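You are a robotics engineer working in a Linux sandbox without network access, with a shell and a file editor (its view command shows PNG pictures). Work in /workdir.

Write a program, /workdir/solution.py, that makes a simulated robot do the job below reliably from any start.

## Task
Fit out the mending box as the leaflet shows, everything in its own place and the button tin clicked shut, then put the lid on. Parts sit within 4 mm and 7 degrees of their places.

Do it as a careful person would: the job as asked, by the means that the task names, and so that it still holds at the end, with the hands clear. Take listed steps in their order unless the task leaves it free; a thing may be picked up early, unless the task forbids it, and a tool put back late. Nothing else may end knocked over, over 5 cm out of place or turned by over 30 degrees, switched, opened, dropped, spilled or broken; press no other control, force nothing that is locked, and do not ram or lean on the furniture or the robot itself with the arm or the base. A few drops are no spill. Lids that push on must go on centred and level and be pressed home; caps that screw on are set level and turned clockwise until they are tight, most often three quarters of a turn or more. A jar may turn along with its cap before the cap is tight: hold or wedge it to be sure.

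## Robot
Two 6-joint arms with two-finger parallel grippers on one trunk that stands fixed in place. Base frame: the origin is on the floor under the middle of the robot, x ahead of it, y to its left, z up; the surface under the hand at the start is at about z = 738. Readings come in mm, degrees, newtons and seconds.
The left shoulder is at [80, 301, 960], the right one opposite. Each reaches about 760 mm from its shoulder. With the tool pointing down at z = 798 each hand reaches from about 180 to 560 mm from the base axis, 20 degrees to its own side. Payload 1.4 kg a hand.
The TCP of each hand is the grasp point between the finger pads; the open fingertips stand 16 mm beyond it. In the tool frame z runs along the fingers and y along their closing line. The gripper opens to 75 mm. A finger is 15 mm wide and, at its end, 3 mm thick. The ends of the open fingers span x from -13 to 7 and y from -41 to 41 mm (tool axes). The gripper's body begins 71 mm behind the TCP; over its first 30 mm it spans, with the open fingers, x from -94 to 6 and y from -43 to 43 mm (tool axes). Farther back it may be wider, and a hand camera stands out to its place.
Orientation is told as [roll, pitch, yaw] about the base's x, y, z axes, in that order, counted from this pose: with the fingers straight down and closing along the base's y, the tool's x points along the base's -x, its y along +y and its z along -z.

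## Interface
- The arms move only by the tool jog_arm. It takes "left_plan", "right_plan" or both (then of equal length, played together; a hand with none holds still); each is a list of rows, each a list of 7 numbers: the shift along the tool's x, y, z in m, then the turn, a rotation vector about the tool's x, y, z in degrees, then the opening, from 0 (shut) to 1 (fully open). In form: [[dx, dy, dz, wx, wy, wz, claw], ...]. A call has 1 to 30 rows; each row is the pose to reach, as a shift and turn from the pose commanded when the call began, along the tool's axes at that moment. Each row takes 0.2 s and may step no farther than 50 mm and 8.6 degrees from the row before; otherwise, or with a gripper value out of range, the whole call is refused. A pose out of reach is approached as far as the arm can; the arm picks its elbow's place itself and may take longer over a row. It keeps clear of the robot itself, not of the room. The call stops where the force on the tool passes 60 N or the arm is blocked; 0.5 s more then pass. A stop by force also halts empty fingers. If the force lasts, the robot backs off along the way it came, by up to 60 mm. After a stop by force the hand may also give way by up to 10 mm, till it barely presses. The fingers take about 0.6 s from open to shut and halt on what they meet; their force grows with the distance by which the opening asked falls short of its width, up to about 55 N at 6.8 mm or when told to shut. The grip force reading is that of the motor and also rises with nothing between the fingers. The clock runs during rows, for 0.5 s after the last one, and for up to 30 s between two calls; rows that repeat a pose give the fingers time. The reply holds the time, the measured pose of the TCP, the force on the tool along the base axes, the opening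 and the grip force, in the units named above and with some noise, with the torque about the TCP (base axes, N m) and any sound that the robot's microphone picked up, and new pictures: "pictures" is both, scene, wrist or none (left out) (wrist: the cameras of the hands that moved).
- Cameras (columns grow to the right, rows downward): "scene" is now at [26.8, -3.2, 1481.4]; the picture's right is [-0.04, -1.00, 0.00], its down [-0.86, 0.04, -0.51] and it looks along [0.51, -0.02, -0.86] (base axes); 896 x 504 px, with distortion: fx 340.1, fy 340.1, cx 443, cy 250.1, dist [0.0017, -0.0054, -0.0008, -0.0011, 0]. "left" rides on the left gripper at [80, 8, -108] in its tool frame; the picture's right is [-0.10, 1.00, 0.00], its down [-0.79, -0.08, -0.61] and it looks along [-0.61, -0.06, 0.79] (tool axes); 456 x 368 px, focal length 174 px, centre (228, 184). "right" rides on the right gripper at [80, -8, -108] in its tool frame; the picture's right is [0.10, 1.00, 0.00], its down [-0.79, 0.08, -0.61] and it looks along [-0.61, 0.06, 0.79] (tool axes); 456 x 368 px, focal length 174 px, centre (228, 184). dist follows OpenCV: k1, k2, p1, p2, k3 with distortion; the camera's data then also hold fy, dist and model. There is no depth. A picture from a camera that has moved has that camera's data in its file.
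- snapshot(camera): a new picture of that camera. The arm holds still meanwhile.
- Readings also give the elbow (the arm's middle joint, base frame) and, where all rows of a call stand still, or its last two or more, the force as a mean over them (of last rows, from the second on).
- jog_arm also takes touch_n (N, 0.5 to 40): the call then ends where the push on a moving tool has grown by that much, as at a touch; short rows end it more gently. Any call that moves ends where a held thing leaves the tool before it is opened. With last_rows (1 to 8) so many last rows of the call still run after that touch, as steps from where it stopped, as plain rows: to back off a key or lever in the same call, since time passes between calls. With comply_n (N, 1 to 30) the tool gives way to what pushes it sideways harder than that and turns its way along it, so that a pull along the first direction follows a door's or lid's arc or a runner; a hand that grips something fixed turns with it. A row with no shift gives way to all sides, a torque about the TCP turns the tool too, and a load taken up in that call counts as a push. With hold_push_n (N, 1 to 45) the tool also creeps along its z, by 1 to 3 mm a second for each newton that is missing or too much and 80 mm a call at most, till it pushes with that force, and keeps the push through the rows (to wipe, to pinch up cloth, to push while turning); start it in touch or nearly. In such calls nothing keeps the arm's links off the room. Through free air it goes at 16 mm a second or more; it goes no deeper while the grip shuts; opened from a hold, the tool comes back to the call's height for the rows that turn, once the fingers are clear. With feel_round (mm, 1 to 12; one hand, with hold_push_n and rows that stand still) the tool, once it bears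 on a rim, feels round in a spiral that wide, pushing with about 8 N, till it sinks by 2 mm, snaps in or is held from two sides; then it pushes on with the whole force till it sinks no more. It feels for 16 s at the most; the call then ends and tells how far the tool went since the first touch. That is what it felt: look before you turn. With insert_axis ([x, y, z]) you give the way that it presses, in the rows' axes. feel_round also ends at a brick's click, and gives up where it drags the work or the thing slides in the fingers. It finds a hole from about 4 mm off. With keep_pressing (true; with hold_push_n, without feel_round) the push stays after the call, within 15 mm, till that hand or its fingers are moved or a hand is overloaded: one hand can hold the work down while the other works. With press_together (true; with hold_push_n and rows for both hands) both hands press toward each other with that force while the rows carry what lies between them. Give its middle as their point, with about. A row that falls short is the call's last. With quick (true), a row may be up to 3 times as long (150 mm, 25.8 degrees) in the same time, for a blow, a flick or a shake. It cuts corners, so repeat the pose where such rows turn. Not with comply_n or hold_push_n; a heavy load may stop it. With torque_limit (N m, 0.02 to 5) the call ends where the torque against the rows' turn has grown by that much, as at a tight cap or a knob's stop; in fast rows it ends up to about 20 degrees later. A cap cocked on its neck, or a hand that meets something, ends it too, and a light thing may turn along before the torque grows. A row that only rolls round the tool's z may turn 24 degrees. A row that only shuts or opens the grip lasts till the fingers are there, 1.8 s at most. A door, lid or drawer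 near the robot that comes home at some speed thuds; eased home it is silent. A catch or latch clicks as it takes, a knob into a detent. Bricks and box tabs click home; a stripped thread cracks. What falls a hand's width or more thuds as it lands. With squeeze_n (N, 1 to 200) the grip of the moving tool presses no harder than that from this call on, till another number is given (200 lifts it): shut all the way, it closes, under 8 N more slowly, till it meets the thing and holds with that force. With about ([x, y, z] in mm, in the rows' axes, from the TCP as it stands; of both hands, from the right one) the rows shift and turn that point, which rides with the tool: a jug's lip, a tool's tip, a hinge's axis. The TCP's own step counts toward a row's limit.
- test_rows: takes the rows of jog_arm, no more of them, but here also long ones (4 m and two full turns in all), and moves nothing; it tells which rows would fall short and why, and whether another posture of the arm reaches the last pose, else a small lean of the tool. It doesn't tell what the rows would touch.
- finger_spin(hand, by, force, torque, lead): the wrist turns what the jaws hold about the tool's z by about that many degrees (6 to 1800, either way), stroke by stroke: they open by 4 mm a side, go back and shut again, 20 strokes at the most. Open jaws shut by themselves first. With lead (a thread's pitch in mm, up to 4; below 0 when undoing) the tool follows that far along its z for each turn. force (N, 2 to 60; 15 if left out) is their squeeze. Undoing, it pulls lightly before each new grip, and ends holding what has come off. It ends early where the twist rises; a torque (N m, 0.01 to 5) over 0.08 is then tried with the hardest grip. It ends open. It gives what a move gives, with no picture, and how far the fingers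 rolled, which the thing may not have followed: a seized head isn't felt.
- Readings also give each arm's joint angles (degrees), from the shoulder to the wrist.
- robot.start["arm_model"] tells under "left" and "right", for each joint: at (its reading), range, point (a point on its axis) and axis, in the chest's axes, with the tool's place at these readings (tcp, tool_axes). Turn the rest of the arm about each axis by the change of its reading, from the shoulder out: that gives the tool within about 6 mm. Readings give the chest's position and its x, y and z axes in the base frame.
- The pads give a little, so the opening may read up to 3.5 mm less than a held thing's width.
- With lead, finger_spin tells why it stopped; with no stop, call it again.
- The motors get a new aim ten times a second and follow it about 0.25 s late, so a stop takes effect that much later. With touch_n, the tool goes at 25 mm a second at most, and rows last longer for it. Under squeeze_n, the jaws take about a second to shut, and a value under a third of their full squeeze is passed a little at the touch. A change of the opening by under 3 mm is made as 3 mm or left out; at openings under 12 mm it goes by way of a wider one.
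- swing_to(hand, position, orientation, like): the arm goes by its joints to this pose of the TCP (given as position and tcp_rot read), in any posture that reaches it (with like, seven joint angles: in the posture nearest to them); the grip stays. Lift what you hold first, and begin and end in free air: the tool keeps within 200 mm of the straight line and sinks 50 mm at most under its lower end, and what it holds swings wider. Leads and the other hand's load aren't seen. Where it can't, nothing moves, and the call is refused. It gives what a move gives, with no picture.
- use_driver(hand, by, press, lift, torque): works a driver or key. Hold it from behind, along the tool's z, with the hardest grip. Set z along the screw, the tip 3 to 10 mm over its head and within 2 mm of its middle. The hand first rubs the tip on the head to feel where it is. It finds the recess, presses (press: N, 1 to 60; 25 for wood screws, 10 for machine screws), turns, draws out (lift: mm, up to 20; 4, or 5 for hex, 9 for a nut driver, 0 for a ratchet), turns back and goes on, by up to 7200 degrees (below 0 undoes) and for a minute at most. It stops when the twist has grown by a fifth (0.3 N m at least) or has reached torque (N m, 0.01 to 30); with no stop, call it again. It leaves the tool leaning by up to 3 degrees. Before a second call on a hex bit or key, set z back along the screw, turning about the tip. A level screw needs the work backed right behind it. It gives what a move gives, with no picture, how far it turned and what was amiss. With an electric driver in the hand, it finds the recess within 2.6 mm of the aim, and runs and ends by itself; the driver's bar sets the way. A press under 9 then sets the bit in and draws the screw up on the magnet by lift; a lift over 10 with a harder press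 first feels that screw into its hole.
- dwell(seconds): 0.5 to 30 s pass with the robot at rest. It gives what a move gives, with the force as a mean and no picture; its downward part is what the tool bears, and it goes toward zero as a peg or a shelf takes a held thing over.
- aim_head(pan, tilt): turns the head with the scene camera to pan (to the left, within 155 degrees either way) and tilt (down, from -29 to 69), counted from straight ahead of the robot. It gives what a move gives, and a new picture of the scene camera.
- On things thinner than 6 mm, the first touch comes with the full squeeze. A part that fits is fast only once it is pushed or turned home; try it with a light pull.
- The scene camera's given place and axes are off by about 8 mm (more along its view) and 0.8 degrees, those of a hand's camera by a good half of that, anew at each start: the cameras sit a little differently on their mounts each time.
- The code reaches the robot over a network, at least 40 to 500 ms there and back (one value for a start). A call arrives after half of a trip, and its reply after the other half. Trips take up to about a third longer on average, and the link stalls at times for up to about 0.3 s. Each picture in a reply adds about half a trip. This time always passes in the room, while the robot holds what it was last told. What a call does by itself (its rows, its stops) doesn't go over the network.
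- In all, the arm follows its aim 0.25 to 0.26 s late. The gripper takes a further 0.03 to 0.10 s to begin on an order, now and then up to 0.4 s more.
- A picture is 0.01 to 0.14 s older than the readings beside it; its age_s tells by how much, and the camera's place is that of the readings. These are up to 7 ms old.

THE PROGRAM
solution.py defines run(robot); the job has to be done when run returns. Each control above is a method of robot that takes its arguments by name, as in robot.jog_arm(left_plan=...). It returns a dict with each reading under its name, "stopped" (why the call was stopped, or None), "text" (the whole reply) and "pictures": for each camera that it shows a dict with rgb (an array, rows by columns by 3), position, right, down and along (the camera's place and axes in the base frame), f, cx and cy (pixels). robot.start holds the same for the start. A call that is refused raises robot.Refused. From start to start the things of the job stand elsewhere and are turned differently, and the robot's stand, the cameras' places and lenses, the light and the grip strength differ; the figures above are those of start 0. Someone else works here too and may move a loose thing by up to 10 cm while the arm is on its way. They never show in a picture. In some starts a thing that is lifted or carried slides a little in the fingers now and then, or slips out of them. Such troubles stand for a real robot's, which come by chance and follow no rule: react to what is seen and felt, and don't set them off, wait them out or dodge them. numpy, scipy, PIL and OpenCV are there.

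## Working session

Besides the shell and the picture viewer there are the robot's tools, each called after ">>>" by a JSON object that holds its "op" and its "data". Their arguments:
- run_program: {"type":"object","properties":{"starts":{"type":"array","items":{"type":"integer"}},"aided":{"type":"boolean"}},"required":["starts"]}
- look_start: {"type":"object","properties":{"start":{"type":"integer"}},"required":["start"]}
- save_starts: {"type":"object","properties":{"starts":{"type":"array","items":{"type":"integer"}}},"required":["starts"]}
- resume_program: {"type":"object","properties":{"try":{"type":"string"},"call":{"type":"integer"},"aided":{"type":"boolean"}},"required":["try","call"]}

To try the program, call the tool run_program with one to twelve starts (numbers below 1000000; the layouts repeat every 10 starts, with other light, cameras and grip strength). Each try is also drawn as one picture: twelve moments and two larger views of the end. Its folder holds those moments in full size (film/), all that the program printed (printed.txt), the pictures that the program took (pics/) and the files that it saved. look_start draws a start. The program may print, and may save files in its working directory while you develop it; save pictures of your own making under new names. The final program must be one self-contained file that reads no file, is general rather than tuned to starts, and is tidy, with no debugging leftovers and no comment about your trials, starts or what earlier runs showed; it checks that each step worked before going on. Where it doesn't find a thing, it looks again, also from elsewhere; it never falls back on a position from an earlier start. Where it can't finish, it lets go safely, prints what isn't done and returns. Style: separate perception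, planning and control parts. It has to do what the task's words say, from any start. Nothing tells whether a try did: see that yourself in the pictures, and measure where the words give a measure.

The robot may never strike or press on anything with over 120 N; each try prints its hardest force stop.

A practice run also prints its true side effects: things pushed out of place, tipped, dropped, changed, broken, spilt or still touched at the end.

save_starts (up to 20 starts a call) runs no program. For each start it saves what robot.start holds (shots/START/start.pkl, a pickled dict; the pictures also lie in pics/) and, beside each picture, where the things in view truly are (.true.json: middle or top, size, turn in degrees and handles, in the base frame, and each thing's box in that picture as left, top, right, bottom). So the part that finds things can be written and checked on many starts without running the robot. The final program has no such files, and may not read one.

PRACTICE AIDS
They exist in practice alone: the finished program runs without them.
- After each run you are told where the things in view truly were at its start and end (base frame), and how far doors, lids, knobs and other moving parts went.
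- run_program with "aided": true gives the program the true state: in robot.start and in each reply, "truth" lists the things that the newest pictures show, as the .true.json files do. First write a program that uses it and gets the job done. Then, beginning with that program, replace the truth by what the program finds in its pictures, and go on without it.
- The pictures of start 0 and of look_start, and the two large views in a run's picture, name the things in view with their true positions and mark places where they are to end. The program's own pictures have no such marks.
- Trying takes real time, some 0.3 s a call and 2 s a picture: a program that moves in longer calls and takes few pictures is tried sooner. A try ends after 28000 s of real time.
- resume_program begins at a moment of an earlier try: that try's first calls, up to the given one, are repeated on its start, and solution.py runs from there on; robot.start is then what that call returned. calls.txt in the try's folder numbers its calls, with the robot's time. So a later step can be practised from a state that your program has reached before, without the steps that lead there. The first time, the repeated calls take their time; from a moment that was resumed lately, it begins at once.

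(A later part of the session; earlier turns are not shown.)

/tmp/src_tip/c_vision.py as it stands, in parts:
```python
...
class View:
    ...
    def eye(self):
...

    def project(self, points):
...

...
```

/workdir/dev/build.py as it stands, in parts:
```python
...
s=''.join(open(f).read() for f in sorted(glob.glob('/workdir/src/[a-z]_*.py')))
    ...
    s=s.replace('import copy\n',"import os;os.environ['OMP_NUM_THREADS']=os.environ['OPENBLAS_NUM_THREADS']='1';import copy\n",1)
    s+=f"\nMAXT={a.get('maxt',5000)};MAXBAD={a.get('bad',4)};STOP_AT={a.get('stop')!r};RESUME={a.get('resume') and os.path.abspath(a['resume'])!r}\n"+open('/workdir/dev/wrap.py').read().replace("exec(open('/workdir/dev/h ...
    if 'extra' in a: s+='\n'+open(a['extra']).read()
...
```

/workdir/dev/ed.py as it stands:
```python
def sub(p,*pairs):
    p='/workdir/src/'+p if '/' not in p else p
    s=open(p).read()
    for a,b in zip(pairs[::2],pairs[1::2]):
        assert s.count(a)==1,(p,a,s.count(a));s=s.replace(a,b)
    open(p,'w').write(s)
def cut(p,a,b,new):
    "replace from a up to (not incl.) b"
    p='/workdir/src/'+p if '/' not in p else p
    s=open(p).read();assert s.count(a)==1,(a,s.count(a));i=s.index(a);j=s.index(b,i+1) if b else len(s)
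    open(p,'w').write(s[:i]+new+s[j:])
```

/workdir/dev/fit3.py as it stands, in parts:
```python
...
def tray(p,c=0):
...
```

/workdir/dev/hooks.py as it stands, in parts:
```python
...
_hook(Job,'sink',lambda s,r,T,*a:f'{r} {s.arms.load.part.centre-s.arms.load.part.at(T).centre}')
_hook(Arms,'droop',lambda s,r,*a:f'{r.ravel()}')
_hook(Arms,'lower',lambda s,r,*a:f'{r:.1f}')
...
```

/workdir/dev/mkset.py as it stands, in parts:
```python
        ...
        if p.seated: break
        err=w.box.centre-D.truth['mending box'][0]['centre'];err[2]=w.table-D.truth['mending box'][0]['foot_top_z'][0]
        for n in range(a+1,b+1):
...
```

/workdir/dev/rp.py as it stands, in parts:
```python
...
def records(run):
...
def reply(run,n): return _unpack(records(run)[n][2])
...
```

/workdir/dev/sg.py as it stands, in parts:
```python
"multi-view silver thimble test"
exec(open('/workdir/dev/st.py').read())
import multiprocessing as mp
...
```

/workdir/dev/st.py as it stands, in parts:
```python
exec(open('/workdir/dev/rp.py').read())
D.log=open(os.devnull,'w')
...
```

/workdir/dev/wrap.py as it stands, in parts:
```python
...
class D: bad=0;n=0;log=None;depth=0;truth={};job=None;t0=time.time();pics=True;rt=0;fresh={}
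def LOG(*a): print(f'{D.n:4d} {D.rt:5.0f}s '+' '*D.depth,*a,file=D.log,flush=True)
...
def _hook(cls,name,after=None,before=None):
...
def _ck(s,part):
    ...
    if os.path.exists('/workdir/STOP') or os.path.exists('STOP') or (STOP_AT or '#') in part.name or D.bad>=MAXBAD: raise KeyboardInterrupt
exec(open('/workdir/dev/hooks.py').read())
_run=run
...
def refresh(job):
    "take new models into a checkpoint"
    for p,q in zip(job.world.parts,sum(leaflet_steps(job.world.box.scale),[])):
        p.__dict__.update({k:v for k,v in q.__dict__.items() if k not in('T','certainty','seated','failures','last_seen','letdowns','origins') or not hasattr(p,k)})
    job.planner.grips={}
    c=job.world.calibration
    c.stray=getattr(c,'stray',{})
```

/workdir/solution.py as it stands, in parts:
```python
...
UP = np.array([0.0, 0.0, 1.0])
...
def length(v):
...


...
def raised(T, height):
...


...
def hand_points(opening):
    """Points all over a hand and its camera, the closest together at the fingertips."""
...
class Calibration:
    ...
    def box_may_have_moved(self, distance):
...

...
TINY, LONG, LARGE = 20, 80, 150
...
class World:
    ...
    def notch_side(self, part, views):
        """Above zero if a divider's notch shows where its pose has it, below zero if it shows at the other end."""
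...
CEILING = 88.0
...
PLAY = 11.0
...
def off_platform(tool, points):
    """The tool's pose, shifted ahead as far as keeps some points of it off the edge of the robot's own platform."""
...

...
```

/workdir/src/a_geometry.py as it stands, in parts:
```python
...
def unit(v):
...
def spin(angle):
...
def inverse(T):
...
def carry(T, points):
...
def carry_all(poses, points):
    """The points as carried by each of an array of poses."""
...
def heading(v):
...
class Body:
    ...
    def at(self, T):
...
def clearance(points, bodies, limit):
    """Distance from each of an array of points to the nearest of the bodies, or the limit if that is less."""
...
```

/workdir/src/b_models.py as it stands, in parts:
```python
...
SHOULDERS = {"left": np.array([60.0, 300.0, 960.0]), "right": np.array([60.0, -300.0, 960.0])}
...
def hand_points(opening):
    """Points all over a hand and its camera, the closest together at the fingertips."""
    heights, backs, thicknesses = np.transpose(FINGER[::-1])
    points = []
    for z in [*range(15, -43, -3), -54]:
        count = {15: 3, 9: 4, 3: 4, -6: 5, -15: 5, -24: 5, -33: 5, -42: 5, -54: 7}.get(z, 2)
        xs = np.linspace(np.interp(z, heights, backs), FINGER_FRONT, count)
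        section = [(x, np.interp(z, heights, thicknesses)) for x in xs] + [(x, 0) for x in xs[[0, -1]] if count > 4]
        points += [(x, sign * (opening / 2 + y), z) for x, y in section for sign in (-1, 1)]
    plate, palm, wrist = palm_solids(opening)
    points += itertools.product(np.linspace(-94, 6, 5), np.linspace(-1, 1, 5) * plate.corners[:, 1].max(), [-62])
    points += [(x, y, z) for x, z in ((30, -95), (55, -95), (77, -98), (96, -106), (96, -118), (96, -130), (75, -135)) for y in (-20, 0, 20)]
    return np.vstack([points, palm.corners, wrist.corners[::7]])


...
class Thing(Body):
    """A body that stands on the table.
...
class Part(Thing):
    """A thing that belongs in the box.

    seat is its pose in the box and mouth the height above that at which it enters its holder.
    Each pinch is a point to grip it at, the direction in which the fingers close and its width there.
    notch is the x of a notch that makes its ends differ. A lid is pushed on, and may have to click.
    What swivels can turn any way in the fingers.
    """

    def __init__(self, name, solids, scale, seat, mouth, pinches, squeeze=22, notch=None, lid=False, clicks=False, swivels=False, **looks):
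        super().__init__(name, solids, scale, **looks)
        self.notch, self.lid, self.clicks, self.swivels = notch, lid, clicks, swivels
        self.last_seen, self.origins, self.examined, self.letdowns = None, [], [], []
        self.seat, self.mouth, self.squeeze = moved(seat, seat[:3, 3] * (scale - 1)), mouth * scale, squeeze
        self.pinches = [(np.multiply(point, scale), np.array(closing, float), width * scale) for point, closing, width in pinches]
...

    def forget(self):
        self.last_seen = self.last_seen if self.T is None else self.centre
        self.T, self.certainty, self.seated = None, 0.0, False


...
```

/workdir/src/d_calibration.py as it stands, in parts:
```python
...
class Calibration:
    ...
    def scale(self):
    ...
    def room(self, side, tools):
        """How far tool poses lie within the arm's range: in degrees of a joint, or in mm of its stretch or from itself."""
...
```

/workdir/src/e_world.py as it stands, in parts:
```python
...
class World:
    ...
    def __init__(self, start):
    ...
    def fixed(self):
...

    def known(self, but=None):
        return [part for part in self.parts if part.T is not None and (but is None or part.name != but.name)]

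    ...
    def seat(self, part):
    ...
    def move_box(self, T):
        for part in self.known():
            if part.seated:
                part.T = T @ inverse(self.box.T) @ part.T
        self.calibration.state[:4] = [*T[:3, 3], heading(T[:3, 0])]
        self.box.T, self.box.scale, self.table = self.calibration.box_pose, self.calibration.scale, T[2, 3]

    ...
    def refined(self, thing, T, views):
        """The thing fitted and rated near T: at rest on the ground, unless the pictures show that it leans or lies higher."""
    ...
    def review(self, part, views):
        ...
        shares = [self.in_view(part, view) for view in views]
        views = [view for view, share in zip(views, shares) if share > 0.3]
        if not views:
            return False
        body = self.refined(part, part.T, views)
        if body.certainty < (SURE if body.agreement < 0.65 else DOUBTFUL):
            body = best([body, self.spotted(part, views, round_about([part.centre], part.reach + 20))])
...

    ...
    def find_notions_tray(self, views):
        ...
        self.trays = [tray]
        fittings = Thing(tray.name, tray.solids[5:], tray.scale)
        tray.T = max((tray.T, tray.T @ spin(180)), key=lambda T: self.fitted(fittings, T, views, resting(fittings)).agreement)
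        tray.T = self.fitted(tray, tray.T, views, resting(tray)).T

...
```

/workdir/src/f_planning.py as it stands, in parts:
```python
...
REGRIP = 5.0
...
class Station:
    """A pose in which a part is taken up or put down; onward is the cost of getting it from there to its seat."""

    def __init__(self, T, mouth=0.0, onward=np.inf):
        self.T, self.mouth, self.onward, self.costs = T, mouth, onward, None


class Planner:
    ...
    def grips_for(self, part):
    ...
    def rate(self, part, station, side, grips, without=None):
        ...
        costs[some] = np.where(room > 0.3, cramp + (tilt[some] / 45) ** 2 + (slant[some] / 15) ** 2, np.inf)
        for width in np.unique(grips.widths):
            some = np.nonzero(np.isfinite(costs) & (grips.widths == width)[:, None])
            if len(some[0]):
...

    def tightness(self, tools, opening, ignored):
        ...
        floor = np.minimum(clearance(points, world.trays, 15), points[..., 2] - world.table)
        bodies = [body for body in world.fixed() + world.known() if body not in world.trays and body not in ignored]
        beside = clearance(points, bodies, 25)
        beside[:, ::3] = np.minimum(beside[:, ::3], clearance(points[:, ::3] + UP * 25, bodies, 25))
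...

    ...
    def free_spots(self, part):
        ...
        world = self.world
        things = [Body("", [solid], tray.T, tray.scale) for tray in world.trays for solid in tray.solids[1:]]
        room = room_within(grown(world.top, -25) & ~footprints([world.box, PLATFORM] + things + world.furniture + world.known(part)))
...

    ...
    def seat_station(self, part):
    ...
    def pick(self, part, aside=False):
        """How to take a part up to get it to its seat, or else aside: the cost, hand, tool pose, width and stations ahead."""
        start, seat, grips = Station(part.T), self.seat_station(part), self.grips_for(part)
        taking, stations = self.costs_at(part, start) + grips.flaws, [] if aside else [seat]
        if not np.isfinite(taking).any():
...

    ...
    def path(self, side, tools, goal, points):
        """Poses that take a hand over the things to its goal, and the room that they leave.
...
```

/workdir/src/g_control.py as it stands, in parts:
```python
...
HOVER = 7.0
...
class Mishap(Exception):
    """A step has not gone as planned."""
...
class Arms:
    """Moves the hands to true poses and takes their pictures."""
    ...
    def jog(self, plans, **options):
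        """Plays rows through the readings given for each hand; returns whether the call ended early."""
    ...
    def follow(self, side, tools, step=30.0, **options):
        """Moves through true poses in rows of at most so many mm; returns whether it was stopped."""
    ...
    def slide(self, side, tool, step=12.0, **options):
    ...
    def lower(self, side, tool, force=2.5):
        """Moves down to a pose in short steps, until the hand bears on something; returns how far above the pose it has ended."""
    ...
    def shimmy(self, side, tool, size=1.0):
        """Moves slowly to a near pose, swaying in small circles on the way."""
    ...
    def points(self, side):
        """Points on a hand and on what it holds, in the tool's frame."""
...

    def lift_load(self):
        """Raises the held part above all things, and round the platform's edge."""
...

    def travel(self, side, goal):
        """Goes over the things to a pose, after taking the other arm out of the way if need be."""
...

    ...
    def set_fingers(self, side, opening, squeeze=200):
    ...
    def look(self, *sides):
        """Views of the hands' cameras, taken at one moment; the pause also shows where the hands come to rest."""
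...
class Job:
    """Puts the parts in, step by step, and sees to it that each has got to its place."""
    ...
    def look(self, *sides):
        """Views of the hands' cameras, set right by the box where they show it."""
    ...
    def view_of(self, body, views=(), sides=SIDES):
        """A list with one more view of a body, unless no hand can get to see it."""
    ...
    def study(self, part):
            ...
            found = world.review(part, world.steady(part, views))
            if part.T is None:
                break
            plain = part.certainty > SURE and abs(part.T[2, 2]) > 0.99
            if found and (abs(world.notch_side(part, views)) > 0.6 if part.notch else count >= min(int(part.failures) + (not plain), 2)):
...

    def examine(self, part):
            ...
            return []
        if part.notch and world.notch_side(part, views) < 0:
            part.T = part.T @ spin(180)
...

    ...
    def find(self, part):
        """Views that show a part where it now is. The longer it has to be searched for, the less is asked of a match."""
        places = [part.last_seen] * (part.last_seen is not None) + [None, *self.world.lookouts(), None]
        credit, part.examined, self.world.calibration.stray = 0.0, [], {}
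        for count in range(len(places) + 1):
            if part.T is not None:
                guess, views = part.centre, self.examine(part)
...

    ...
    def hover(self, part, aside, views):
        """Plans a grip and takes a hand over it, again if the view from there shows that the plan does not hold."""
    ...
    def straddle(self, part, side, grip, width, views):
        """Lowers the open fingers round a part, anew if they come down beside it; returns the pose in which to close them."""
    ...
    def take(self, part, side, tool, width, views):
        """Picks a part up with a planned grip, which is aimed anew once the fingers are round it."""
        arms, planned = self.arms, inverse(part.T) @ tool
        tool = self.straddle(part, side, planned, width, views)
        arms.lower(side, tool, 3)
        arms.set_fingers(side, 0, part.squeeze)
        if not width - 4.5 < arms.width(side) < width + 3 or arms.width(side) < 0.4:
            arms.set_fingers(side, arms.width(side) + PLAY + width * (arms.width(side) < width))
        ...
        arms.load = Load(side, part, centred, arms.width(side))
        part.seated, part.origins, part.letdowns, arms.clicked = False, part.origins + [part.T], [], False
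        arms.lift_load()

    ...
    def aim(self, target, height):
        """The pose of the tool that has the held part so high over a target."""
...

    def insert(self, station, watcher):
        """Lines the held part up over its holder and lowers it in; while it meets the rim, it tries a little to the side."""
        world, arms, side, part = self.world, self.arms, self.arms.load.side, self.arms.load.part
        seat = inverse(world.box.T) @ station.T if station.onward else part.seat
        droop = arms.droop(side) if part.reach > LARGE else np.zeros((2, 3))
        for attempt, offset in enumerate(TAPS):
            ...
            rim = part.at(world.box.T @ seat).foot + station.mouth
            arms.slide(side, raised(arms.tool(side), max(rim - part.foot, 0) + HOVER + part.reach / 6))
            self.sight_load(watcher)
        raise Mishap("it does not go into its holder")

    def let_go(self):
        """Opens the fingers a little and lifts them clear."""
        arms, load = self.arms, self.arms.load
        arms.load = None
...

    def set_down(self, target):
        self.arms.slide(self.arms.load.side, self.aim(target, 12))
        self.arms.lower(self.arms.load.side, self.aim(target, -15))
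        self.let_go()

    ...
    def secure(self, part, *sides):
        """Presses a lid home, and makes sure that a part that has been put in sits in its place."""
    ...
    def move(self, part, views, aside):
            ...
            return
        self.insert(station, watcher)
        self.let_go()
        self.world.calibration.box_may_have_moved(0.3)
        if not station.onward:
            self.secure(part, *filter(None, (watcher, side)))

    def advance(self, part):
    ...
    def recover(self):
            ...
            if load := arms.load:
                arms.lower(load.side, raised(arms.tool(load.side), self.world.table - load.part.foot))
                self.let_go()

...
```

View /workdir/v/m.png

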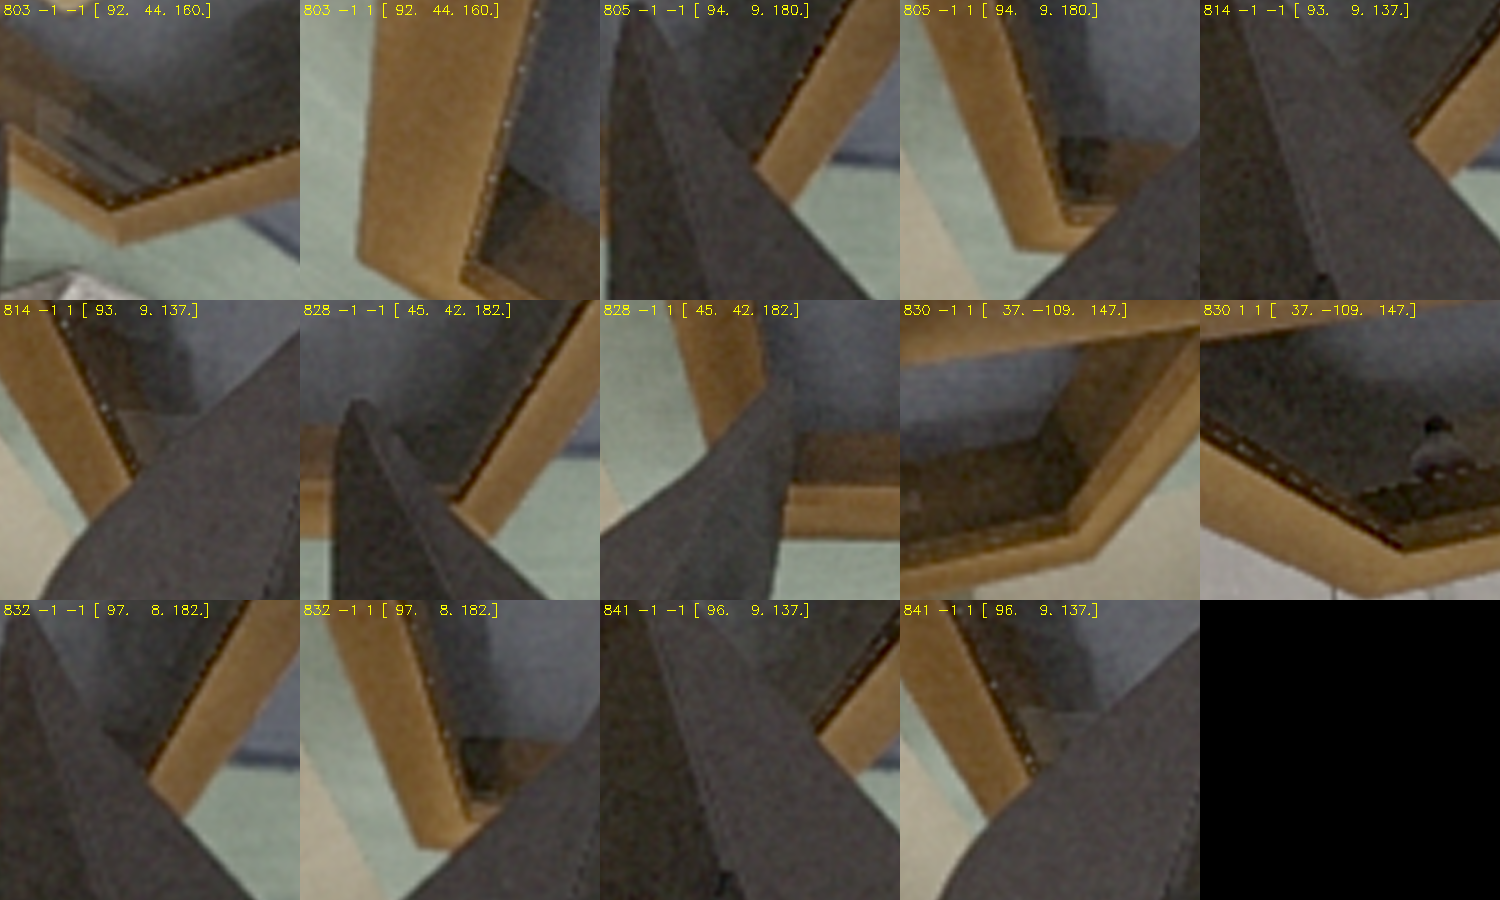

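```bash
cat /tmp/bash_jobs.1000/770210b50f03/stdout | tail -n +12 | sed 's/\. / /g; s/\.\]/]/g; s/lid in tray//; s/scale//'
```

```text
0 020_start10  0.96 (([296., 327]), ([ 466., -274]), '', ([-48., -1]), 90) [('basket', ([743., 681]), (0.99), 0.75), ('leaflet', ([819., 165]), (0.9), 0.87)]
0 028_start10  0.96 (([297., 327]), ([ 466., -274]), '', ([-48., -1]), 90) [('basket', ([743., 681]), (0.99), 0.75), ('leaflet', ([818., 165]), (0.9), 0.84)]
0 030_start10  0.95 (([296., 327]), ([ 465., -274]), '', ([-48., -2]), 90) [('basket', ([742., 680]), (0.99), 0.74), ('leaflet', ([818., 165]), (0.9), 0.85)]
0 031_start20  0.96 (([292., 325]), ([ 470., -275]), '', ([-49., -1]), 90) [('basket', ([750., 687]), (1.0), 0.73), ('leaflet', ([826., 166]), (0.91), 0.76)]
0 032_start30  0.97 (([294., 327]), ([ 471., -278]), '', ([-49., -0]), 90) [('basket', ([757., 687]), (1.01), 0.74), ('leaflet', ([831., 164]), (0.91), 0.84)]
1 020_start11  0.99 (([263., 310]), ([ 482., -278]), '', ([-49., -1]), 90) [('leaflet', ([790., 92]), (1.02), 0.85), ('basket', ([810., 656]), (1.06), 0.67)]
1 028_start11  0.99 (([263., 310]), ([ 481., -278]), '', ([-48., -2]), 89) [('leaflet', ([790., 92]), (1.02), 0.85), ('basket', ([810., 656]), (1.06), 0.67)]
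1 030_start21  0.98 (([263., 309]), ([ 486., -262]), '', ([-48., -1]), 90) [('leaflet', ([783., 114]), (1.02), 0.86), ('basket', ([787., 675]), (1.05), 0.63)]
1 031_start21  0.98 (([261., 310]), ([ 487., -261]), '', ([-49., -1]), 90) [('leaflet', ([783., 114]), (1.02), 0.87), ('basket', ([787., 675]), (1.05), 0.63)]
1 032_start31  0.99 (([266., 311]), ([ 486., -261]), '', ([-47., -2]), 90) [('leaflet', ([784., 117]), (1.02), 0.85), ('basket', ([782., 678]), (1.01), 0.68)]
2 020_start12  0.94 (([375., 302]), ([ 510., -304]), '', ([ 1., -47]), 0) [('basket', ([789., 671]), (1.0), 0.64), ('leaflet', ([876., 11]), (1.0), 0.86)]
2 028_start12  0.94 (([376., 302]), ([ 510., -304]), '', ([ 1., -46]), 0) [('basket', ([789., 671]), (1.0), 0.64), ('leaflet', ([875., 11]), (1.0), 0.87)]
2 030_start12  0.94 (([375., 302]), ([ 510., -304]), '', ([ 2., -47]), 0) [('basket', ([794., 659]), (1.05), 0.55), ('leaflet', ([876., 11]), (1.0), 0.87)]
2 031_start32  0.94 (([376., 305]), ([ 507., -299]), '', ([ 2., -45]), 180) [('basket', ([726., 748]), (1.13), 0.47), ('leaflet', ([869., 17]), (1.0), 0.86)]
3 020_start13  1.00 (([281., 322]), ([ 327., -291]), '', ([-55., -1]), 90) [('leaflet', ([695., -68]), (0.99), 0.9), ('basket', ([807., 575]), (1.0), 0.68)]
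3 028_start13  1.00 (([281., 323]), ([ 327., -292]), '', ([-55., -2]), 90) [('leaflet', ([696., -67]), (0.99), 0.91), ('basket', ([807., 575]), (1.0), 0.67)]
3 030_start23  1.01 (([279., 322]), ([ 329., -294]), '', ([-55., -3]), 90) [('leaflet', ([701., -67]), (1.01), 0.91), ('basket', ([812., 583]), (1.01), 0.72)]
3 031_start33  1.00 (([282., 323]), ([ 331., -292]), '', ([-54., -3]), 90) [('leaflet', ([700., -61]), (1.0), 0.91), ('basket', ([807., 587]), (1.0), 0.82)]
3 032_start33  1.00 (([283., 324]), ([ 330., -292]), '', ([-54., -3]), 90) [('leaflet', ([700., -62]), (1.0), 0.91), ('basket', ([807., 588]), (1.0), 0.8)]
4 020_start14  1.06 (([290., 298]), ([ 423., -140]), '', ([ 2., -64]), 179) [('leaflet', ([677., 339]), (1.04), 0.81), ('basket', ([490., 862]), (1.09), 0.59)]
4 028_start14  1.05 (([291., 297]), ([ 424., -140]), '', ([ 1., -62]), 180) [('leaflet', ([676., 339]), (1.04), 0.81), ('basket', ([490., 861]), (1.09), 0.6)]
4 030_start14  1.05 (([290., 297]), ([ 423., -140]), '', ([ 2., -62]), 180) [('leaflet', ([676., 339]), (1.04), 0.81), ('basket', ([489., 861]), (1.08), 0.59)]
4 031_start14  1.05 (([290., 297]), ([ 423., -140]), '', ([ 2., -62]), 180) [('leaflet', ([676., 339]), (1.04), 0.81), ('basket', ([489., 861]), (1.08), 0.6)]
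4 032_start34  1.04 (([291., 298]), ([ 418., -136]), '', ([ 1., -62]), 180) [('leaflet', ([664., 336]), (1.03), 0.87), ('basket', ([479., 850]), (1.07), 0.7)]
5 020_start15  1.03 (([270., 300]), ([ 366., -412]), '', ([-49., -1]), 90) [('leaflet', ([ 783., -200]), (0.89), 0.91), ('basket', ([833., 471]), (1.01), 0.69)]
5 028_start15  1.03 (([269., 300]), ([ 367., -412]), '', ([-49., -1]), 90) [('leaflet', ([ 783., -200]), (0.89), 0.92), ('basket', ([833., 471]), (1.01), 0.69)]
5 030_start15  1.03 (([269., 301]), ([ 367., -413]), '', ([-49., -0]), 90) [('leaflet', ([ 783., -200]), (0.9), 0.91), ('basket', ([833., 471]), (1.01), 0.7)]
5 031_start25  1.04 (([270., 303]), ([ 367., -419]), '', ([-51., -1]), 90) [('leaflet', ([ 791., -209]), (0.91), 0.91), ('basket', ([846., 470]), (1.02), 0.67)]
5 032_start35  1.03 (([269., 303]), ([ 368., -412]), '', ([-51., -3]), 90) [('leaflet', ([ 789., -200]), (0.9), 0.91), ('basket', ([838., 477]), (1.03), 0.7)]
6 020_start16  0.97 (([325., 366]), ([ 400., -330]), '', ([-52., 1]), 90) [('leaflet', ([ 784., -106]), (1.06), 0.81), ('basket', ([807., 593]), (1.03), 0.66)]
6 028_start16  0.97 (([325., 366]), ([ 400., -329]), '', ([-52., 0]), 90) [('leaflet', ([ 785., -106]), (1.06), 0.81), ('basket', ([807., 593]), (1.03), 0.67)]
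6 030_start16  0.97 (([325., 366]), ([ 400., -330]), '', ([-52., 1]), 90) [('leaflet', ([ 785., -106]), (1.06), 0.81), ('basket', ([807., 593]), (1.03), 0.66)]
6 031_start16  0.97 (([325., 366]), ([ 400., -330]), '', ([-52., 1]), 90) [('leaflet', ([ 784., -106]), (1.06), 0.81), ('basket', ([807., 593]), (1.03), 0.66)]
6 032_start26  0.96 (([325., 365]), ([ 393., -332]), '', ([-51., 0]), 90) [('leaflet', ([ 777., -112]), (1.05), 0.85), ('basket', ([804., 581]), (1.02), 0.67)]
7 020_start17  0.96 (([331., 366]), ([ 401., -270]), '', ([-50., -3]), 90) [('leaflet', ([791., 54]), (1.04), 0.9), ('basket', ([859., 646]), (1.09), 0.77)]
7 028_start17  0.96 (([329., 367]), ([ 401., -269]), '', ([-51., -2]), 90) [('leaflet', ([791., 54]), (1.04), 0.91), ('basket', ([858., 646]), (1.09), 0.77)]
7 030_start17  0.96 (([330., 367]), ([ 401., -270]), '', ([-50., -3]), 90) [('leaflet', ([792., 54]), (1.05), 0.9), ('basket', ([860., 647]), (1.09), 0.78)]
7 031_start17  0.96 (([330., 366]), ([ 400., -269]), '', ([-51., -3]), 90) [('leaflet', ([791., 54]), (1.04), 0.9), ('basket', ([859., 646]), (1.09), 0.77)]
7 032_start37  0.96 (([330., 370]), ([ 394., -272]), '', ([-52., -0]), 90) [('leaflet', ([788., 41]), (1.04), 0.84), ('basket', ([864., 628]), (1.08), 0.68)]
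8 020_start18  0.96 (([301., 336]), ([ 344., -238]), '', ([-62., -0]), 90) [('leaflet', ([742., -28]), (0.99), 0.9), ('basket', ([791., 639]), (1.03), 0.7)]
8 028_start18  0.96 (([301., 336]), ([ 343., -239]), '', ([-62., -3]), 90) [('leaflet', ([742., -28]), (0.99), 0.91), ('basket', ([790., 639]), (1.03), 0.69)]
8 030_start18  0.96 (([300., 337]), ([ 343., -239]), '', ([-62., -1]), 90) [('leaflet', ([742., -28]), (0.99), 0.9), ('basket', ([791., 639]), (1.03), 0.71)]
8 031_start28  0.96 (([300., 337]), ([ 343., -239]), '', ([-61., -2]), 90) [('leaflet', ([741., -28]), (0.99), 0.93), ('basket', ([790., 638]), (1.03), 0.63)]
8 032_start28  0.96 (([300., 337]), ([ 343., -239]), '', ([-61., -3]), 90) [('leaflet', ([741., -28]), (0.99), 0.94), ('basket', ([790., 638]), (1.03), 0.65)]
8 032_start38  0.97 (([301., 336]), ([ 351., -237]), '', ([-63., -0]), 90) [('leaflet', ([751., -18]), (1.0), 0.91), ('basket', ([792., 656]), (1.04), 0.74)]
9 020_start19  1.03 (([330., 286]), ([ 564., -213]), '', ([ 1., -42]), 180) [('basket', ([647., 758]), (0.94), 0.61), ('leaflet', ([831., 216]), (0.87), 0.81)]
9 028_start19  1.03 (([329., 285]), ([ 564., -212]), '', ([ 1., -44]), 0) [('basket', ([648., 759]), (0.94), 0.61), ('leaflet', ([832., 217]), (0.87), 0.8)]
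9 030_start19  1.03 (([329., 285]), ([ 564., -213]), '', ([ 1., -42]), 180) [('basket', ([662., 767]), (1.07), 0.59), ('leaflet', ([832., 217]), (0.87), 0.8)]
9 031_start29  1.04 (([329., 285]), ([ 571., -205]), '', ([ 0., -42]), 0) [('basket', ([653., 786]), (1.09), 0.59), ('leaflet', ([833., 232]), (0.88), 0.82)]
9 032_start39  1.03 (([330., 283]), ([ 567., -200]), '', ([ 1., -42]), 180) [('basket', ([646., 781]), (1.07), 0.62), ('leaflet', ([826., 234]), (0.87), 0.84)]
```

```bash
cd /workdir && cat > /tmp/e2.py <<'EOF'
import sys;sys.path.insert(0,'/workdir/dev')
from ed import *
sub('b_models.py','''    for z in [*range(15, -43, -3), -54]:
''','''    for z in [*range(15, -42, -3), *range(-42, -55, -2)]:
''','''[(x, 0) for x in xs[[0, -1]] if count > 4]
''','''[(x, 0) for x in xs[[0, -1]] if count > 4]
        section += [(xs[0], share * section[0][1]) for share in (0.1, 0.55) if z < -25]
''','''        self.last_seen, self.origins, self.examined, self.letdowns = None, [], [], []
''','''        self.last_seen, self.parked, self.origins, self.examined, self.letdowns, self.misgrips = None, None, [], [], [], []
''','''        self.T, self.certainty, self.seated = None, 0.0, False
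''','''        self.T, self.parked, self.certainty, self.seated = None, None, 0.0, False
''','''    What swivels can turn any way in the fingers.
''','''    What swivels can turn any way in the fingers. parked is its pose in the box while it waits in another's seat.
''')
sub('f_planning.py','''    def __init__(self, T, mouth=0.0, onward=np.inf):
        self.T, self.mouth, self.onward, self.costs = T, mouth, onward, None
''','''    def __init__(self, T, mouth=0.0, onward=np.inf, misgrips=()):
        self.T, self.mouth, self.onward, self.misgrips, self.costs = T, mouth, onward, misgrips, None
''','''    """A pose in which a part is taken up or put down; onward is the cost of getting it from there to its seat."""
''','''    """A pose in which a part is taken up or put down.

    onward is the cost of getting it from there to its seat, and misgrips are poses in which the tool has failed there.
    """
''','''        for width in np.unique(grips.widths):
''','''        for misgrip in station.misgrips:
            costs += REGRIP * (np.abs((tools - misgrip)[..., :3, :] / (0.4, 0.4, 0.4, 25)).max((-2, -1)) < 1)
        for width in np.unique(grips.widths):
''','''        bodies = [body for body in world.fixed() + world.known() if body not in world.trays and body not in ignored]
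''','''        bodies = [body for body in world.fixed() + world.fittings() + world.known() if body not in world.trays and body not in ignored]
''','''        start, seat, grips = Station(part.T), self.seat_station(part), self.grips_for(part)
''','''        start, seat, grips = Station(part.T, misgrips=part.misgrips), self.seat_station(part), self.grips_for(part)
''')
sub('e_world.py','''    def known(self, but=None):
''','''    def fittings(self):
        """The pegs and stands on the notions tray."""
        return [Thing(tray.name, tray.solids[5:], tray.scale).at(tray.T) for tray in self.trays if tray.solids[5:]]

    def known(self, but=None):
''','''        fittings = Thing(tray.name, tray.solids[5:], tray.scale)
''','''        fittings, = self.fittings()
''','''            if part.seated:
                part.T = T @ inverse(self.box.T) @ part.T
''','''            if part.seated or part.parked:
                part.T = T @ inverse(self.box.T) @ part.T
''','''        if not views:
            return False
        body = self.refined(part, part.T, views)
''','''        if part.parked or not views:
            return part.parked
        body = self.refined(part, part.T, views)
''')
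sub('b_models.py',"self.misgrips = None, None, [], [], [], []","self.misgrips = None, False, [], [], [], []",
"self.T, self.parked, self.certainty, self.seated = None, None, 0.0, False","self.T, self.certainty, self.seated, self.parked = None, 0.0, False, False",
"parked is its pose in the box while it waits in another's seat.","It is parked while it waits in the seat of its twin.")
EOF
python /tmp/e2.py; sed -n '/^class Body/,/^def trace/p' src/a_geometry.py; sed -n '/^def clearance/,/^$/p' src/a_geometry.py
```

```text
class Body:
    """Solids that move as one: they are given at nominal size, and scale sizes them."""

    def __init__(self, name, solids, T=None, scale=1.0, paint=None):
        self.name, self.solids, self.T, self.scale, self.paint = name, solids, T, scale, paint or solids[0].paint
        self.corners = np.vstack([s.corners for s in solids])
        self.middle = (self.corners.min(0) + self.corners.max(0)) / 2
        self.reach = np.linalg.norm(self.corners - self.middle, axis=1).max() + 0.5
        self.bounds = np.array([(s.corners.min(0), s.corners.max(0)) for s in solids])

    def at(self, T):
        other = copy.copy(self)
        other.T = T
        return other

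    @property
    def centre(self):
        return self.outward(self.middle)

    @property
    def foot(self):
        return self.outward(self.corners)[:, 2].min()

    @property
    def top(self):
        return self.outward(self.corners)[:, 2].max()

    def samples(self):
        """Some points spread through the body."""
        return self.outward(self.middle + 0.7 * (self.corners[::max(len(self.corners) // 25, 1)] - self.middle))

    def outward(self, points):
        return carry(self.T, np.asarray(points, float) * self.scale)

    def inward(self, points):
        return (points - self.T[:3, 3]) @ self.T[:3, :3] / self.scale

    def edges(self, eye):
        eye = self.inward(eye)
        points, tangents = zip(*(s.edges(eye) for s in self.solids if s.paint not in MOTLEY))
        return np.vstack(points), np.vstack(tangents)

    def distance(self, points, limit):
        """Distance from each point to the body, or the limit if that is less."""
        out, corners = np.full(len(points), float(limit)), self.outward(self.corners)
        near = within(points, corners.min(0) - limit, corners.max(0) + limit)
        if len(near):
            local = np.asfortranarray(self.inward(points[near]))
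            for solid, (low, high) in zip(self.solids, self.bounds):
                some = within(local, low - limit, high + limit)
                if len(some):
                    out[near[some]] = np.minimum(out[near[some]], solid.distance(local[some]) * self.scale)
        return out


def within(points, low, high):
    """Indices of the points between two corners."""
    some = np.flatnonzero((points[:, 0] > low[0]) & (points[:, 0] < high[0]) & (points[:, 2] < high[2]))
    y = points[some, 1]
    return some[(y > low[1]) & (y < high[1]) & (points[some, 2] > low[2])]


def rays_toward(thing, eye, rays):
    """Indices of the rays that pass through the thing's bounding sphere."""
    to = thing.middle - eye
    square = to @ to - thing.reach ** 2
    return np.flatnonzero(rays @ to > np.sqrt(square)) if square > 0 else np.arange(len(rays))


def shade(paint, normals, rays):
    """The colour of a surface under light from above; metal is bright where it mirrors what is above."""
    if paint in METALS:
        mirrored = rays[:, 2] - 2 * (rays * normals).sum(1) * normals[:, 2]
        light = np.maximum(np.interp(mirrored, (-0.35, 0.8), (0.42, 1)), 2 * normals[:, 2] - 0.9)
    else:
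        light = 0.52 + 0.48 * np.maximum(normals[:, 2], -0.4)
    return np.maximum(light[:, None] * np.add(PAINT[paint], 18) - 18, 6)


def trace(bodies, eye, rays):
def clearance(points, bodies, limit):
    """Distance from each of an array of points to the nearest of the bodies, or the limit if that is less."""
    flat = np.asfortranarray(points.reshape(-1, 3))
    low, high, nearest = flat.min(0) - limit, flat.max(0) + limit, np.full(len(flat), float(limit))
    for body in bodies:
        if length(np.clip(body.centre, low, high) - body.centre) < body.reach * body.scale:
            nearest = np.minimum(nearest, body.distance(flat, limit))
    return nearest.reshape(points.shape[:-1])
```

```bash
cd /workdir && cat > /tmp/e3.py <<'EOF'
import sys;sys.path.insert(0,'/workdir/dev')
from ed import *
cut('g_control.py','    def lift_load(self):','    def travel(self, side, goal):','''    def snagged(self):
        """Whether the hand bears more than its load can weigh, or bears it lopsidedly."""
        side, part = self.load.side, self.load.part
        force = self.reply[side + "_contact_force"]
        twist = self.reply[side + "_torque"] - np.cross(part.centre - self.tool(side)[:3, 3], force) / 1000
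        return -force[2] > (9.5 if part.reach > LARGE else 3.5) or length(twist[:2]) > 0.18

    def raise_load(self, height):
        """Raises the held part round the platform's edge. If its holder comes along, it is put back and worked loose, or else let go."""
        side, start = self.load.side, self.tool(self.load.side)
        way = [off_platform(raised(start, rise), self.points(side)) for rise in np.linspace(0, height, int(height / 9) + 2)[1:]]
        for sway in (1, 2, 3, None):
            self.follow(side, way[:7])
            if not self.snagged():
                return self.follow(side, way[7:])
            self.slide(side, start, 6.0)
            if sway:
                self.shimmy(side, way[:3][-1], sway)
        self.let_go()
        raise Mishap("it is stuck")

    def lift_load(self):
        """Raises the held part above all things."""
        self.raise_load(max(self.world.table + CEILING - self.load.part.foot, 10) + 4)

    def let_go(self):
        """Opens the fingers a little and lifts them clear."""
        load, self.load = self.load, None
        self.set_fingers(load.side, load.width + 0.7 * PLAY)
        self.slide(load.side, raised(self.tool(load.side), 55), 8.0)

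''')
cut('g_control.py','''    def let_go(self):
        """Opens the fingers a little and lifts them clear."""
        arms, load''','    def set_down(self, target):','')
sub('g_control.py','''self.aim(target, -15))
        self.let_go()''','''self.aim(target, -15))
        self.arms.let_go()''','''load.part.foot))
                self.let_go()''','''load.part.foot))
                arms.let_go()''',
'''        self.insert(station, watcher)
        self.let_go()
        self.world.calibration.box_may_have_moved(0.3)
        if not station.onward:
            self.secure(part, *filter(None, (watcher, side)))
''','''        seat = inverse(self.world.box.T) @ station.T if station.onward else part.seat
        self.insert(station, seat, watcher)
        self.arms.let_go()
        self.world.calibration.box_may_have_moved(0.3)
        if station.onward:
            part.T, part.parked = self.world.box.T @ seat, True
        else:
            self.secure(part, *filter(None, (watcher, side)))
''','    def insert(self, station, watcher):','    def insert(self, station, seat, watcher):',
'''        seat = inverse(world.box.T) @ station.T if station.onward else part.seat
        droop =''','''        droop =''',
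'''            arms.slide(side, raised(arms.tool(side), max(rim - part.foot, 0) + HOVER + part.reach / 6))
''','''            arms.raise_load(max(rim - part.foot, 0) + HOVER + part.reach / 6)
''','''            if part.T is None:
                break
            plain =''','''            if part.T is None or part.parked:
                break
            plain =''','if part.notch and world.notch_side(part, views) < 0:','if part.notch and not part.parked and world.notch_side(part, views) < 0:',
'''self.world.calibration.stray = 0.0, [], {}
''','''self.world.calibration.stray = 0.0, [], {}
        part.parked &= not part.letdowns
''','''        tool = self.straddle(part, side, planned, width, views)
        arms.lower(side, tool, 3)
        arms.set_fingers(side, 0, part.squeeze)
''','''        part.misgrips.append(tool)
        tool = self.straddle(part, side, planned, width, views)
        arms.lower(side, tool, 3)
        arms.set_fingers(side, 0, part.squeeze)
        if arms.width(side) > width + 1:
            arms.set_fingers(side, 0, part.squeeze)
''','''        part.seated, part.origins, part.letdowns, arms.clicked = False, part.origins + [part.T], [], False
''','''        part.origins, part.letdowns, part.misgrips = part.origins + [part.T], [], []
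        part.seated = part.parked = arms.clicked = False
''')
sub('/workdir/dev/wrap.py',"'letdowns','origins')","'letdowns','origins','parked','misgrips')")
sub('/workdir/dev/hooks.py',"_hook(Arms,'droop'","_hook(Arms,'snagged',lambda s,r:r and 'SNAGGED')\n_hook(Arms,'droop'")
EOF
python /tmp/e3.py; grep -n "unsure\b\|unsure(" src/*.py; python dev/build.py final && python -c "
import solution as s
print(len(s.hand_points(30)))"
```

```text
src/e_world.py:92:    def unsure(self):
src/e_world.py:293:        others = [part for part in self.neighbours(thing) if part not in self.unsure()]
src/g_control.py:257:            self.world.search_for(self.world.unsure(), [view])
src/g_control.py:288:            doubted = [neighbour for neighbour in world.unsure() if neighbour is not part and neighbour.reach < LARGE]
src/g_control.py:302:            world.search_for(world.unsure(), [view])
2800 lines
288
```

```bash
cd /workdir && python - <<'EOF'
import sys;sys.path.insert(0,'/workdir/dev')
from ed import *
sub('g_control.py',"part.T, part.parked = self.world.box.T @ seat, True","part.T, part.certainty, part.parked = self.world.box.T @ seat, 1.0, True")
EOF
cat > /tmp/x5.py <<'EOF'
def _near(s,side,target,want,dist=(70,130)):
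    w,pl=s.world,s.planner;mount=w.calibration.mounts[side];count=60000
    low, high = np.transpose([(-50, 50), (100, 230), (-70, 70), (-110, 110), (-0.9, 0.9), (-0.95, -0.1), dist])
    draws = pl.random.uniform(low, high, (count, 7))
    turns = Rotation.from_euler("ZYX", draws[:, :3] + (heading(target - SHOULDERS[side]), 0, 0), degrees=True)
    poses = np.tile(np.eye(4), (count, 1, 1))
    poses[:, :3, :3] = (turns * Rotation.from_euler("z", draws[:, 3:4], degrees=True)).as_matrix()
    aims = carry(mount, unit(np.c_[draws[:, 4:6], np.ones(count)]) * draws[:, 6:7])
    poses[:, :3, 3] = target - np.einsum("nij,nj->ni", poses[:, :3, :3], aims)
    lenses=carry_all(poses, mount[None, :3, 3])[:, 0]
    cost=np.degrees(np.arccos(unit(lenses-target)@unit(want)))*2+draws[:,6]
    cost[w.calibration.room(side,poses)<4]=np.inf
    k=np.argsort(cost)[:3000];pts=carry_all(poses[k],hand_points(0))
    ok=np.isfinite(cost[k])&(pts[...,2].min(1)>w.table+25)&(clearance(pts,w.fixed()+w.known(),12).min(1)>=12)
    return poses[k[ok][0]] if ok.any() else None
def _exp(s):
    a,w,pl=s.arms,s.world,s.planner;side='right';lid=w.parts[-1]
    s.find(lid);_ck(s,lid);tray=w.trays[1]
    free=lid.T[:3,1]*np.sign((tray.centre-lid.centre)@lid.T[:3,1]);along=lid.T[:3,0]*np.sign(lid.T[0,0]);A=np.array([along,free,UP])
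    a.opening[side]=0;ims=[]
    for p,d in [((-145,-95,5),(-.4,-.4,1)),((-145,-95,5),(-1,-.1,.8)),((-140,-95,5),(0,-1,.5)),((0,-95,5),(0,-.25,1)),((140,-95,5),(0,-1,.5)),((145,-95,5),(.4,-.4,1)),((145,95,5),(.3,.3,1)),((75,97,10),(0,.15,1)),((-75,97,10),(0,.15,1)),((-145,95,5),(-.3,.3,1))]:
        t=lid.T[:3,3]+np.array(p)*lid.scale@A;T=_near(s,side,t,np.array(d)@A)
        if T is None: LOG('EXP none',p);continue
        a.travel(side,T);v=a.look(side)[0]
        c=v.project(t);r=35*v.f/length(t-v.eye)*1.3;k=200/r
        M=np.array([[k,0,200-c[0]*k],[0,k,200-c[1]*k]]);im=cv2.warpAffine(np.clip(255*(v.rgb/255)**.6,0,255).astype(np.uint8),M,(400,400),flags=cv2.INTER_CUBIC)
        cv2.putText(im,f'{D.n} {p} {(A@(v.eye-t)).round()}',(3,14),0,.45,(255,255,0),1);ims.append(im)
    ims+=[0*ims[0]]*(-len(ims)%4)
    cv2.imwrite('near.png',np.vstack([np.hstack(ims[k:k+4]) for k in range(0,len(ims),4)])[...,::-1])
    raise KeyboardInterrupt
Job.fit_out=_exp
EOF
python dev/build.py extra=/tmp/x5.py
```

```text
2953 lines
```

>>> {"op": "run_program", "data": {"starts": [25], "aided": true}}

```text
start 25: the program ran to its end; ended at 243 s after 55 calls; force stops 1, the hardest at 66 N; side effects: mb lid is still touched; picture: runs/040_start25/film.png
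truly, at the start (base frame, mm): mending box middle [478.0, -118.0, 773.0], turned -102.0 degrees; long divider middle [380.0, -354.0, 771.0], turned -14.0 degrees; short divider middle [351.0, -292.0, 771.0], turned -14.0 degrees; short divider middle [427.0, -338.0, 771.0], turned -14.0 degrees; mending box lid middle [355.0, -458.0, 783.0], turned -14.0 degrees; white thread reel middle [532.0, 83.0, 776.0], turned -102.0 degrees; yellow thread reel middle [456.0, 127.0, 776.0], turned 60.0 degrees; red thread reel middle [604.0, 205.0, 776.0], turned 143.0 degrees; green thread reel middle [560.0, 218.0, 776.0], turned -102.0 degrees; blue thread reel middle [632.0, 49.0, 776.0], turned 6.0 degrees; black thread reel middle [801.0, 194.0, 770.0], turned 161.0 degrees; gold thimble middle [386.0, 264.0, 758.0], turned 94.0 degrees; silver thimble middle [392.0, 90.0, 761.0], turned -119.0 degrees; green needle case middle [469.0, 167.0, 782.0], turned -102.0 degrees; purple needle case middle [494.0, 333.0, 782.0], turned -163.0 degrees; pin cushion middle [574.0, 286.0, 777.0], turned -102.0 degrees
truly, at the end (base frame, mm): mending box middle [478.0, -118.0, 773.0], turned -102.0 degrees; long divider middle [380.0, -354.0, 771.0], turned -14.0 degrees; short divider middle [351.0, -292.0, 771.0], turned -14.0 degrees; short divider middle [427.0, -338.0, 771.0], turned -14.0 degrees; mending box lid middle [355.0, -458.0, 783.0], turned -14.0 degrees; yellow thread reel middle [456.0, 127.0, 776.0], turned 60.0 degrees; blue thread reel middle [632.0, 49.0, 776.0], turned 6.0 degrees; black thread reel middle [801.0, 194.0, 770.0], turned 161.0 degrees; gold thimble middle [386.0, 264.0, 758.0], turned 94.0 degrees; silver thimble middle [392.0, 90.0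, 761.0], turned -119.0 degrees; green needle case middle [469.0, 167.0, 782.0], turned -102.0 degrees; purple needle case middle [494.0, 333.0, 782.0], turned -163.0 degrees; pin cushion middle [574.0, 286.0, 777.0], turned -102.0 degrees; tape measure middle [381.0, 210.0, 775.0], turned 30.0 degrees; darning mushroom middle [483.0, 234.0, 782.0], turned -102.0 degrees; divider tray middle [364.0, -418.0, 752.0], turned -104.0 degrees
Traceback (most recent call last):
  File "solution.py", line 2910, in run
    try: _run(Rec(robot))
         ~~~~^^^^^^^^^^^^
  File "solution.py", line 2798, in run
    job.fit_out()
    ~~~~~~~~~~~^^
  File "solution.py", line 2945, in _exp
    a.travel(side,T);v=a.look(side)[0]
    ~~~~~~~~^^^^^^^^
  File "solution.py", line 2330, in travel
    raise Mishap("the arm met something on its way")
<run_path>.Mishap: the arm met something on its way
```

```bash
cd /workdir && tail -22 runs/040_start25/log.txt | cut -c1-200 | head -12; cat > /tmp/t4.py <<'EOF'
exec(open('/workdir/dev/rp.py').read())
for run in ['032_start30','032_start31','031_start32','032_start33','032_start34','040_start25','032_start26','032_start37','032_start38','032_start39']:
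    R=records(run);F={}
    for n in sorted(R):
        for t in R[n][2].get('truth') or []: F.setdefault(t['name'],t)
    t,l,d=F.get('divider tray'),F['mending box lid'],F['long divider']
    if t:
        A=spin(t['yaw'])[:3,:3];print(run,t['size'],t['foot_top_z'],'lid',l['size'],l['foot_top_z'],np.subtract(l['centre'],t['centre'])@A,'div',np.subtract(d['centre'],t['centre'])@A)
    else: print(run,list(F)[15:])
EOF
python /tmp/t4.py
```

```text
  51   217s   review short divider 2 True [ 356.  -292.1  770.4] tilt 0 cert 0.18 terr [ 5.  -0.1 -0.6] [2.8s]
  51   217s   search_for ShoDiv2:18 GreCas:0 [3.4s]
  51   217s   search_for ShoDiv2:18 GreCas:0 [4.0s]
  51   217s  ATTEMPT box lid 0 real 215 cpu 105
  52   234s  . jog r 24  [279.1, -478.4, 844.1] F [0.9, -0.6, -0.4] w 0.0 
  53   238s  . jog r 15  [268.6, -468.7, 800.3] F [-0.4, -0.2, 0.2] w 0.0 
  54   239s  . jog r 1 {'pictures': 'wrist'} [268.6, -468.0, 799.5] F [-0.5, 0.4, 1.0] w 0.0 
  55   243s  . jog r 14  [268.5, -479.0, 799.1] F [-1.0, 0.5, 0.5] w 0.0 stops so far: 1, the hardest at 66 N | stopped in row 14 (right hand): the force on the tool passed its limit at 66 N (the read
Traceback (most recent call last):
  File "solution.py", line 2910, in run
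    try: _run(Rec(robot))
         ~~~~^^^^^^^^^^^^
032_start30 []
032_start31 []
031_start32 []
032_start33 []
032_start34 ['button tin']
040_start25 []
032_start26 []
032_start37 []
032_start38 []
032_start39 ['button tin']
```

```bash
cd /workdir && sed -i 's/clearance(pts,w.fixed()+w.known(),12).min(1)>=12/clearance(pts,w.fixed()+w.known()+[Body("g",[block((-145,145),(-95,95),(0,42),"hand")],w.parts[-1].T,w.box.scale)],18).min(1)>=18/; s/    s.find(lid);_ck(s,lid);/    /' /tmp/x5.py && python dev/build.py extra=/tmp/x5.py resume=runs/040_start25/ck51.pkl
```

```text
2953 lines
```

>>> {"op": "resume_program", "data": {"try": "040_start25", "call": 51, "aided": true}}

```text
start 25: the program ran to its end; ended at 265 s after 15 calls; force stops 0; side effects: none; picture: runs/041_start25/film.png
truly, at the start (base frame, mm): mending box middle [478.0, -118.0, 773.0], turned -102.0 degrees; long divider middle [380.0, -354.0, 771.0], turned -14.0 degrees; short divider middle [351.0, -292.0, 771.0], turned -14.0 degrees; short divider middle [427.0, -338.0, 771.0], turned -14.0 degrees; mending box lid middle [355.0, -458.0, 783.0], turned -14.0 degrees; white thread reel middle [532.0, 83.0, 776.0], turned -102.0 degrees; yellow thread reel middle [456.0, 127.0, 776.0], turned 60.0 degrees; red thread reel middle [604.0, 205.0, 776.0], turned 143.0 degrees; green thread reel middle [560.0, 218.0, 776.0], turned -102.0 degrees; blue thread reel middle [632.0, 49.0, 776.0], turned 6.0 degrees; black thread reel middle [801.0, 194.0, 770.0], turned 161.0 degrees; gold thimble middle [386.0, 264.0, 758.0], turned 94.0 degrees; silver thimble middle [392.0, 90.0, 761.0], turned -119.0 degrees; green needle case middle [469.0, 167.0, 782.0], turned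 -102.0 degrees; purple needle case middle [494.0, 333.0, 782.0], turned -163.0 degrees; pin cushion middle [574.0, 286.0, 777.0], turned -102.0 degrees
truly, at the end (base frame, mm): mending box middle [478.0, -118.0, 773.0], turned -102.0 degrees; long divider middle [380.0, -354.0, 771.0], turned -14.0 degrees; short divider middle [351.0, -292.0, 771.0], turned -14.0 degrees; short divider middle [427.0, -338.0, 771.0], turned -14.0 degrees; mending box lid middle [355.0, -458.0, 783.0], turned -14.0 degrees; white thread reel middle [532.0, 83.0, 776.0], turned -102.0 degrees; yellow thread reel middle [456.0, 127.0, 776.0], turned 60.0 degrees; blue thread reel middle [632.0, 49.0, 776.0], turned 6.0 degrees; black thread reel middle [801.0, 194.0, 770.0], turned 161.0 degrees; gold thimble middle [386.0, 264.0, 758.0], turned 94.0 degrees; silver thimble middle [392.0, 90.0, 761.0], turned -119.0 degrees; green needle case middle [469.0, 167.0, 782.0], turned -102.0 degrees; purple needle case middle [494.0, 333.0, 782.0], turned -163.0 degrees; pin cushion middle [574.0, 286.0, 777.0], turned -102.0 degrees; tape measure middle [381.0, 210.0, 775.0], turned 30.0 degrees; darning mushroom middle [483.0, 234.0, 782.0], turned -102.0 degrees
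stopped
```

View /workdir/runs/041_start25/near.png

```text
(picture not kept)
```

```bash
cd /workdir && cat > /tmp/x6.py <<'EOF'
def _exp(s):
    a,w,pl=s.arms,s.world,s.planner;lid=w.parts[-1]
    Arms.lift_load=lambda a:None
    views=s.view_of(lid,(),['right'])
    side,tool,width,st=s.hover(lid,False,views);s.take(lid,side,tool,width,views);_ck(s,lid)
    T0=a.tool(side);a.slide(side,raised(T0,40),8)
    for k in range(17):
        if k%4==0: a.jog({side:[a.commanded[side]]*2},pictures='wrist')
        a.reply=a.robot.dwell(seconds=30);LOG('EXP',k,a.reply[side+'_contact_force'],a.reply[side+'_torque'],a.reply[side+'_position'])
    a.slide(side,T0,6)
    raise KeyboardInterrupt
Job.fit_out=_exp
EOF
python dev/build.py extra=/tmp/x6.py resume=runs/040_start25/ck51.pkl
```

```text
2934 lines
```

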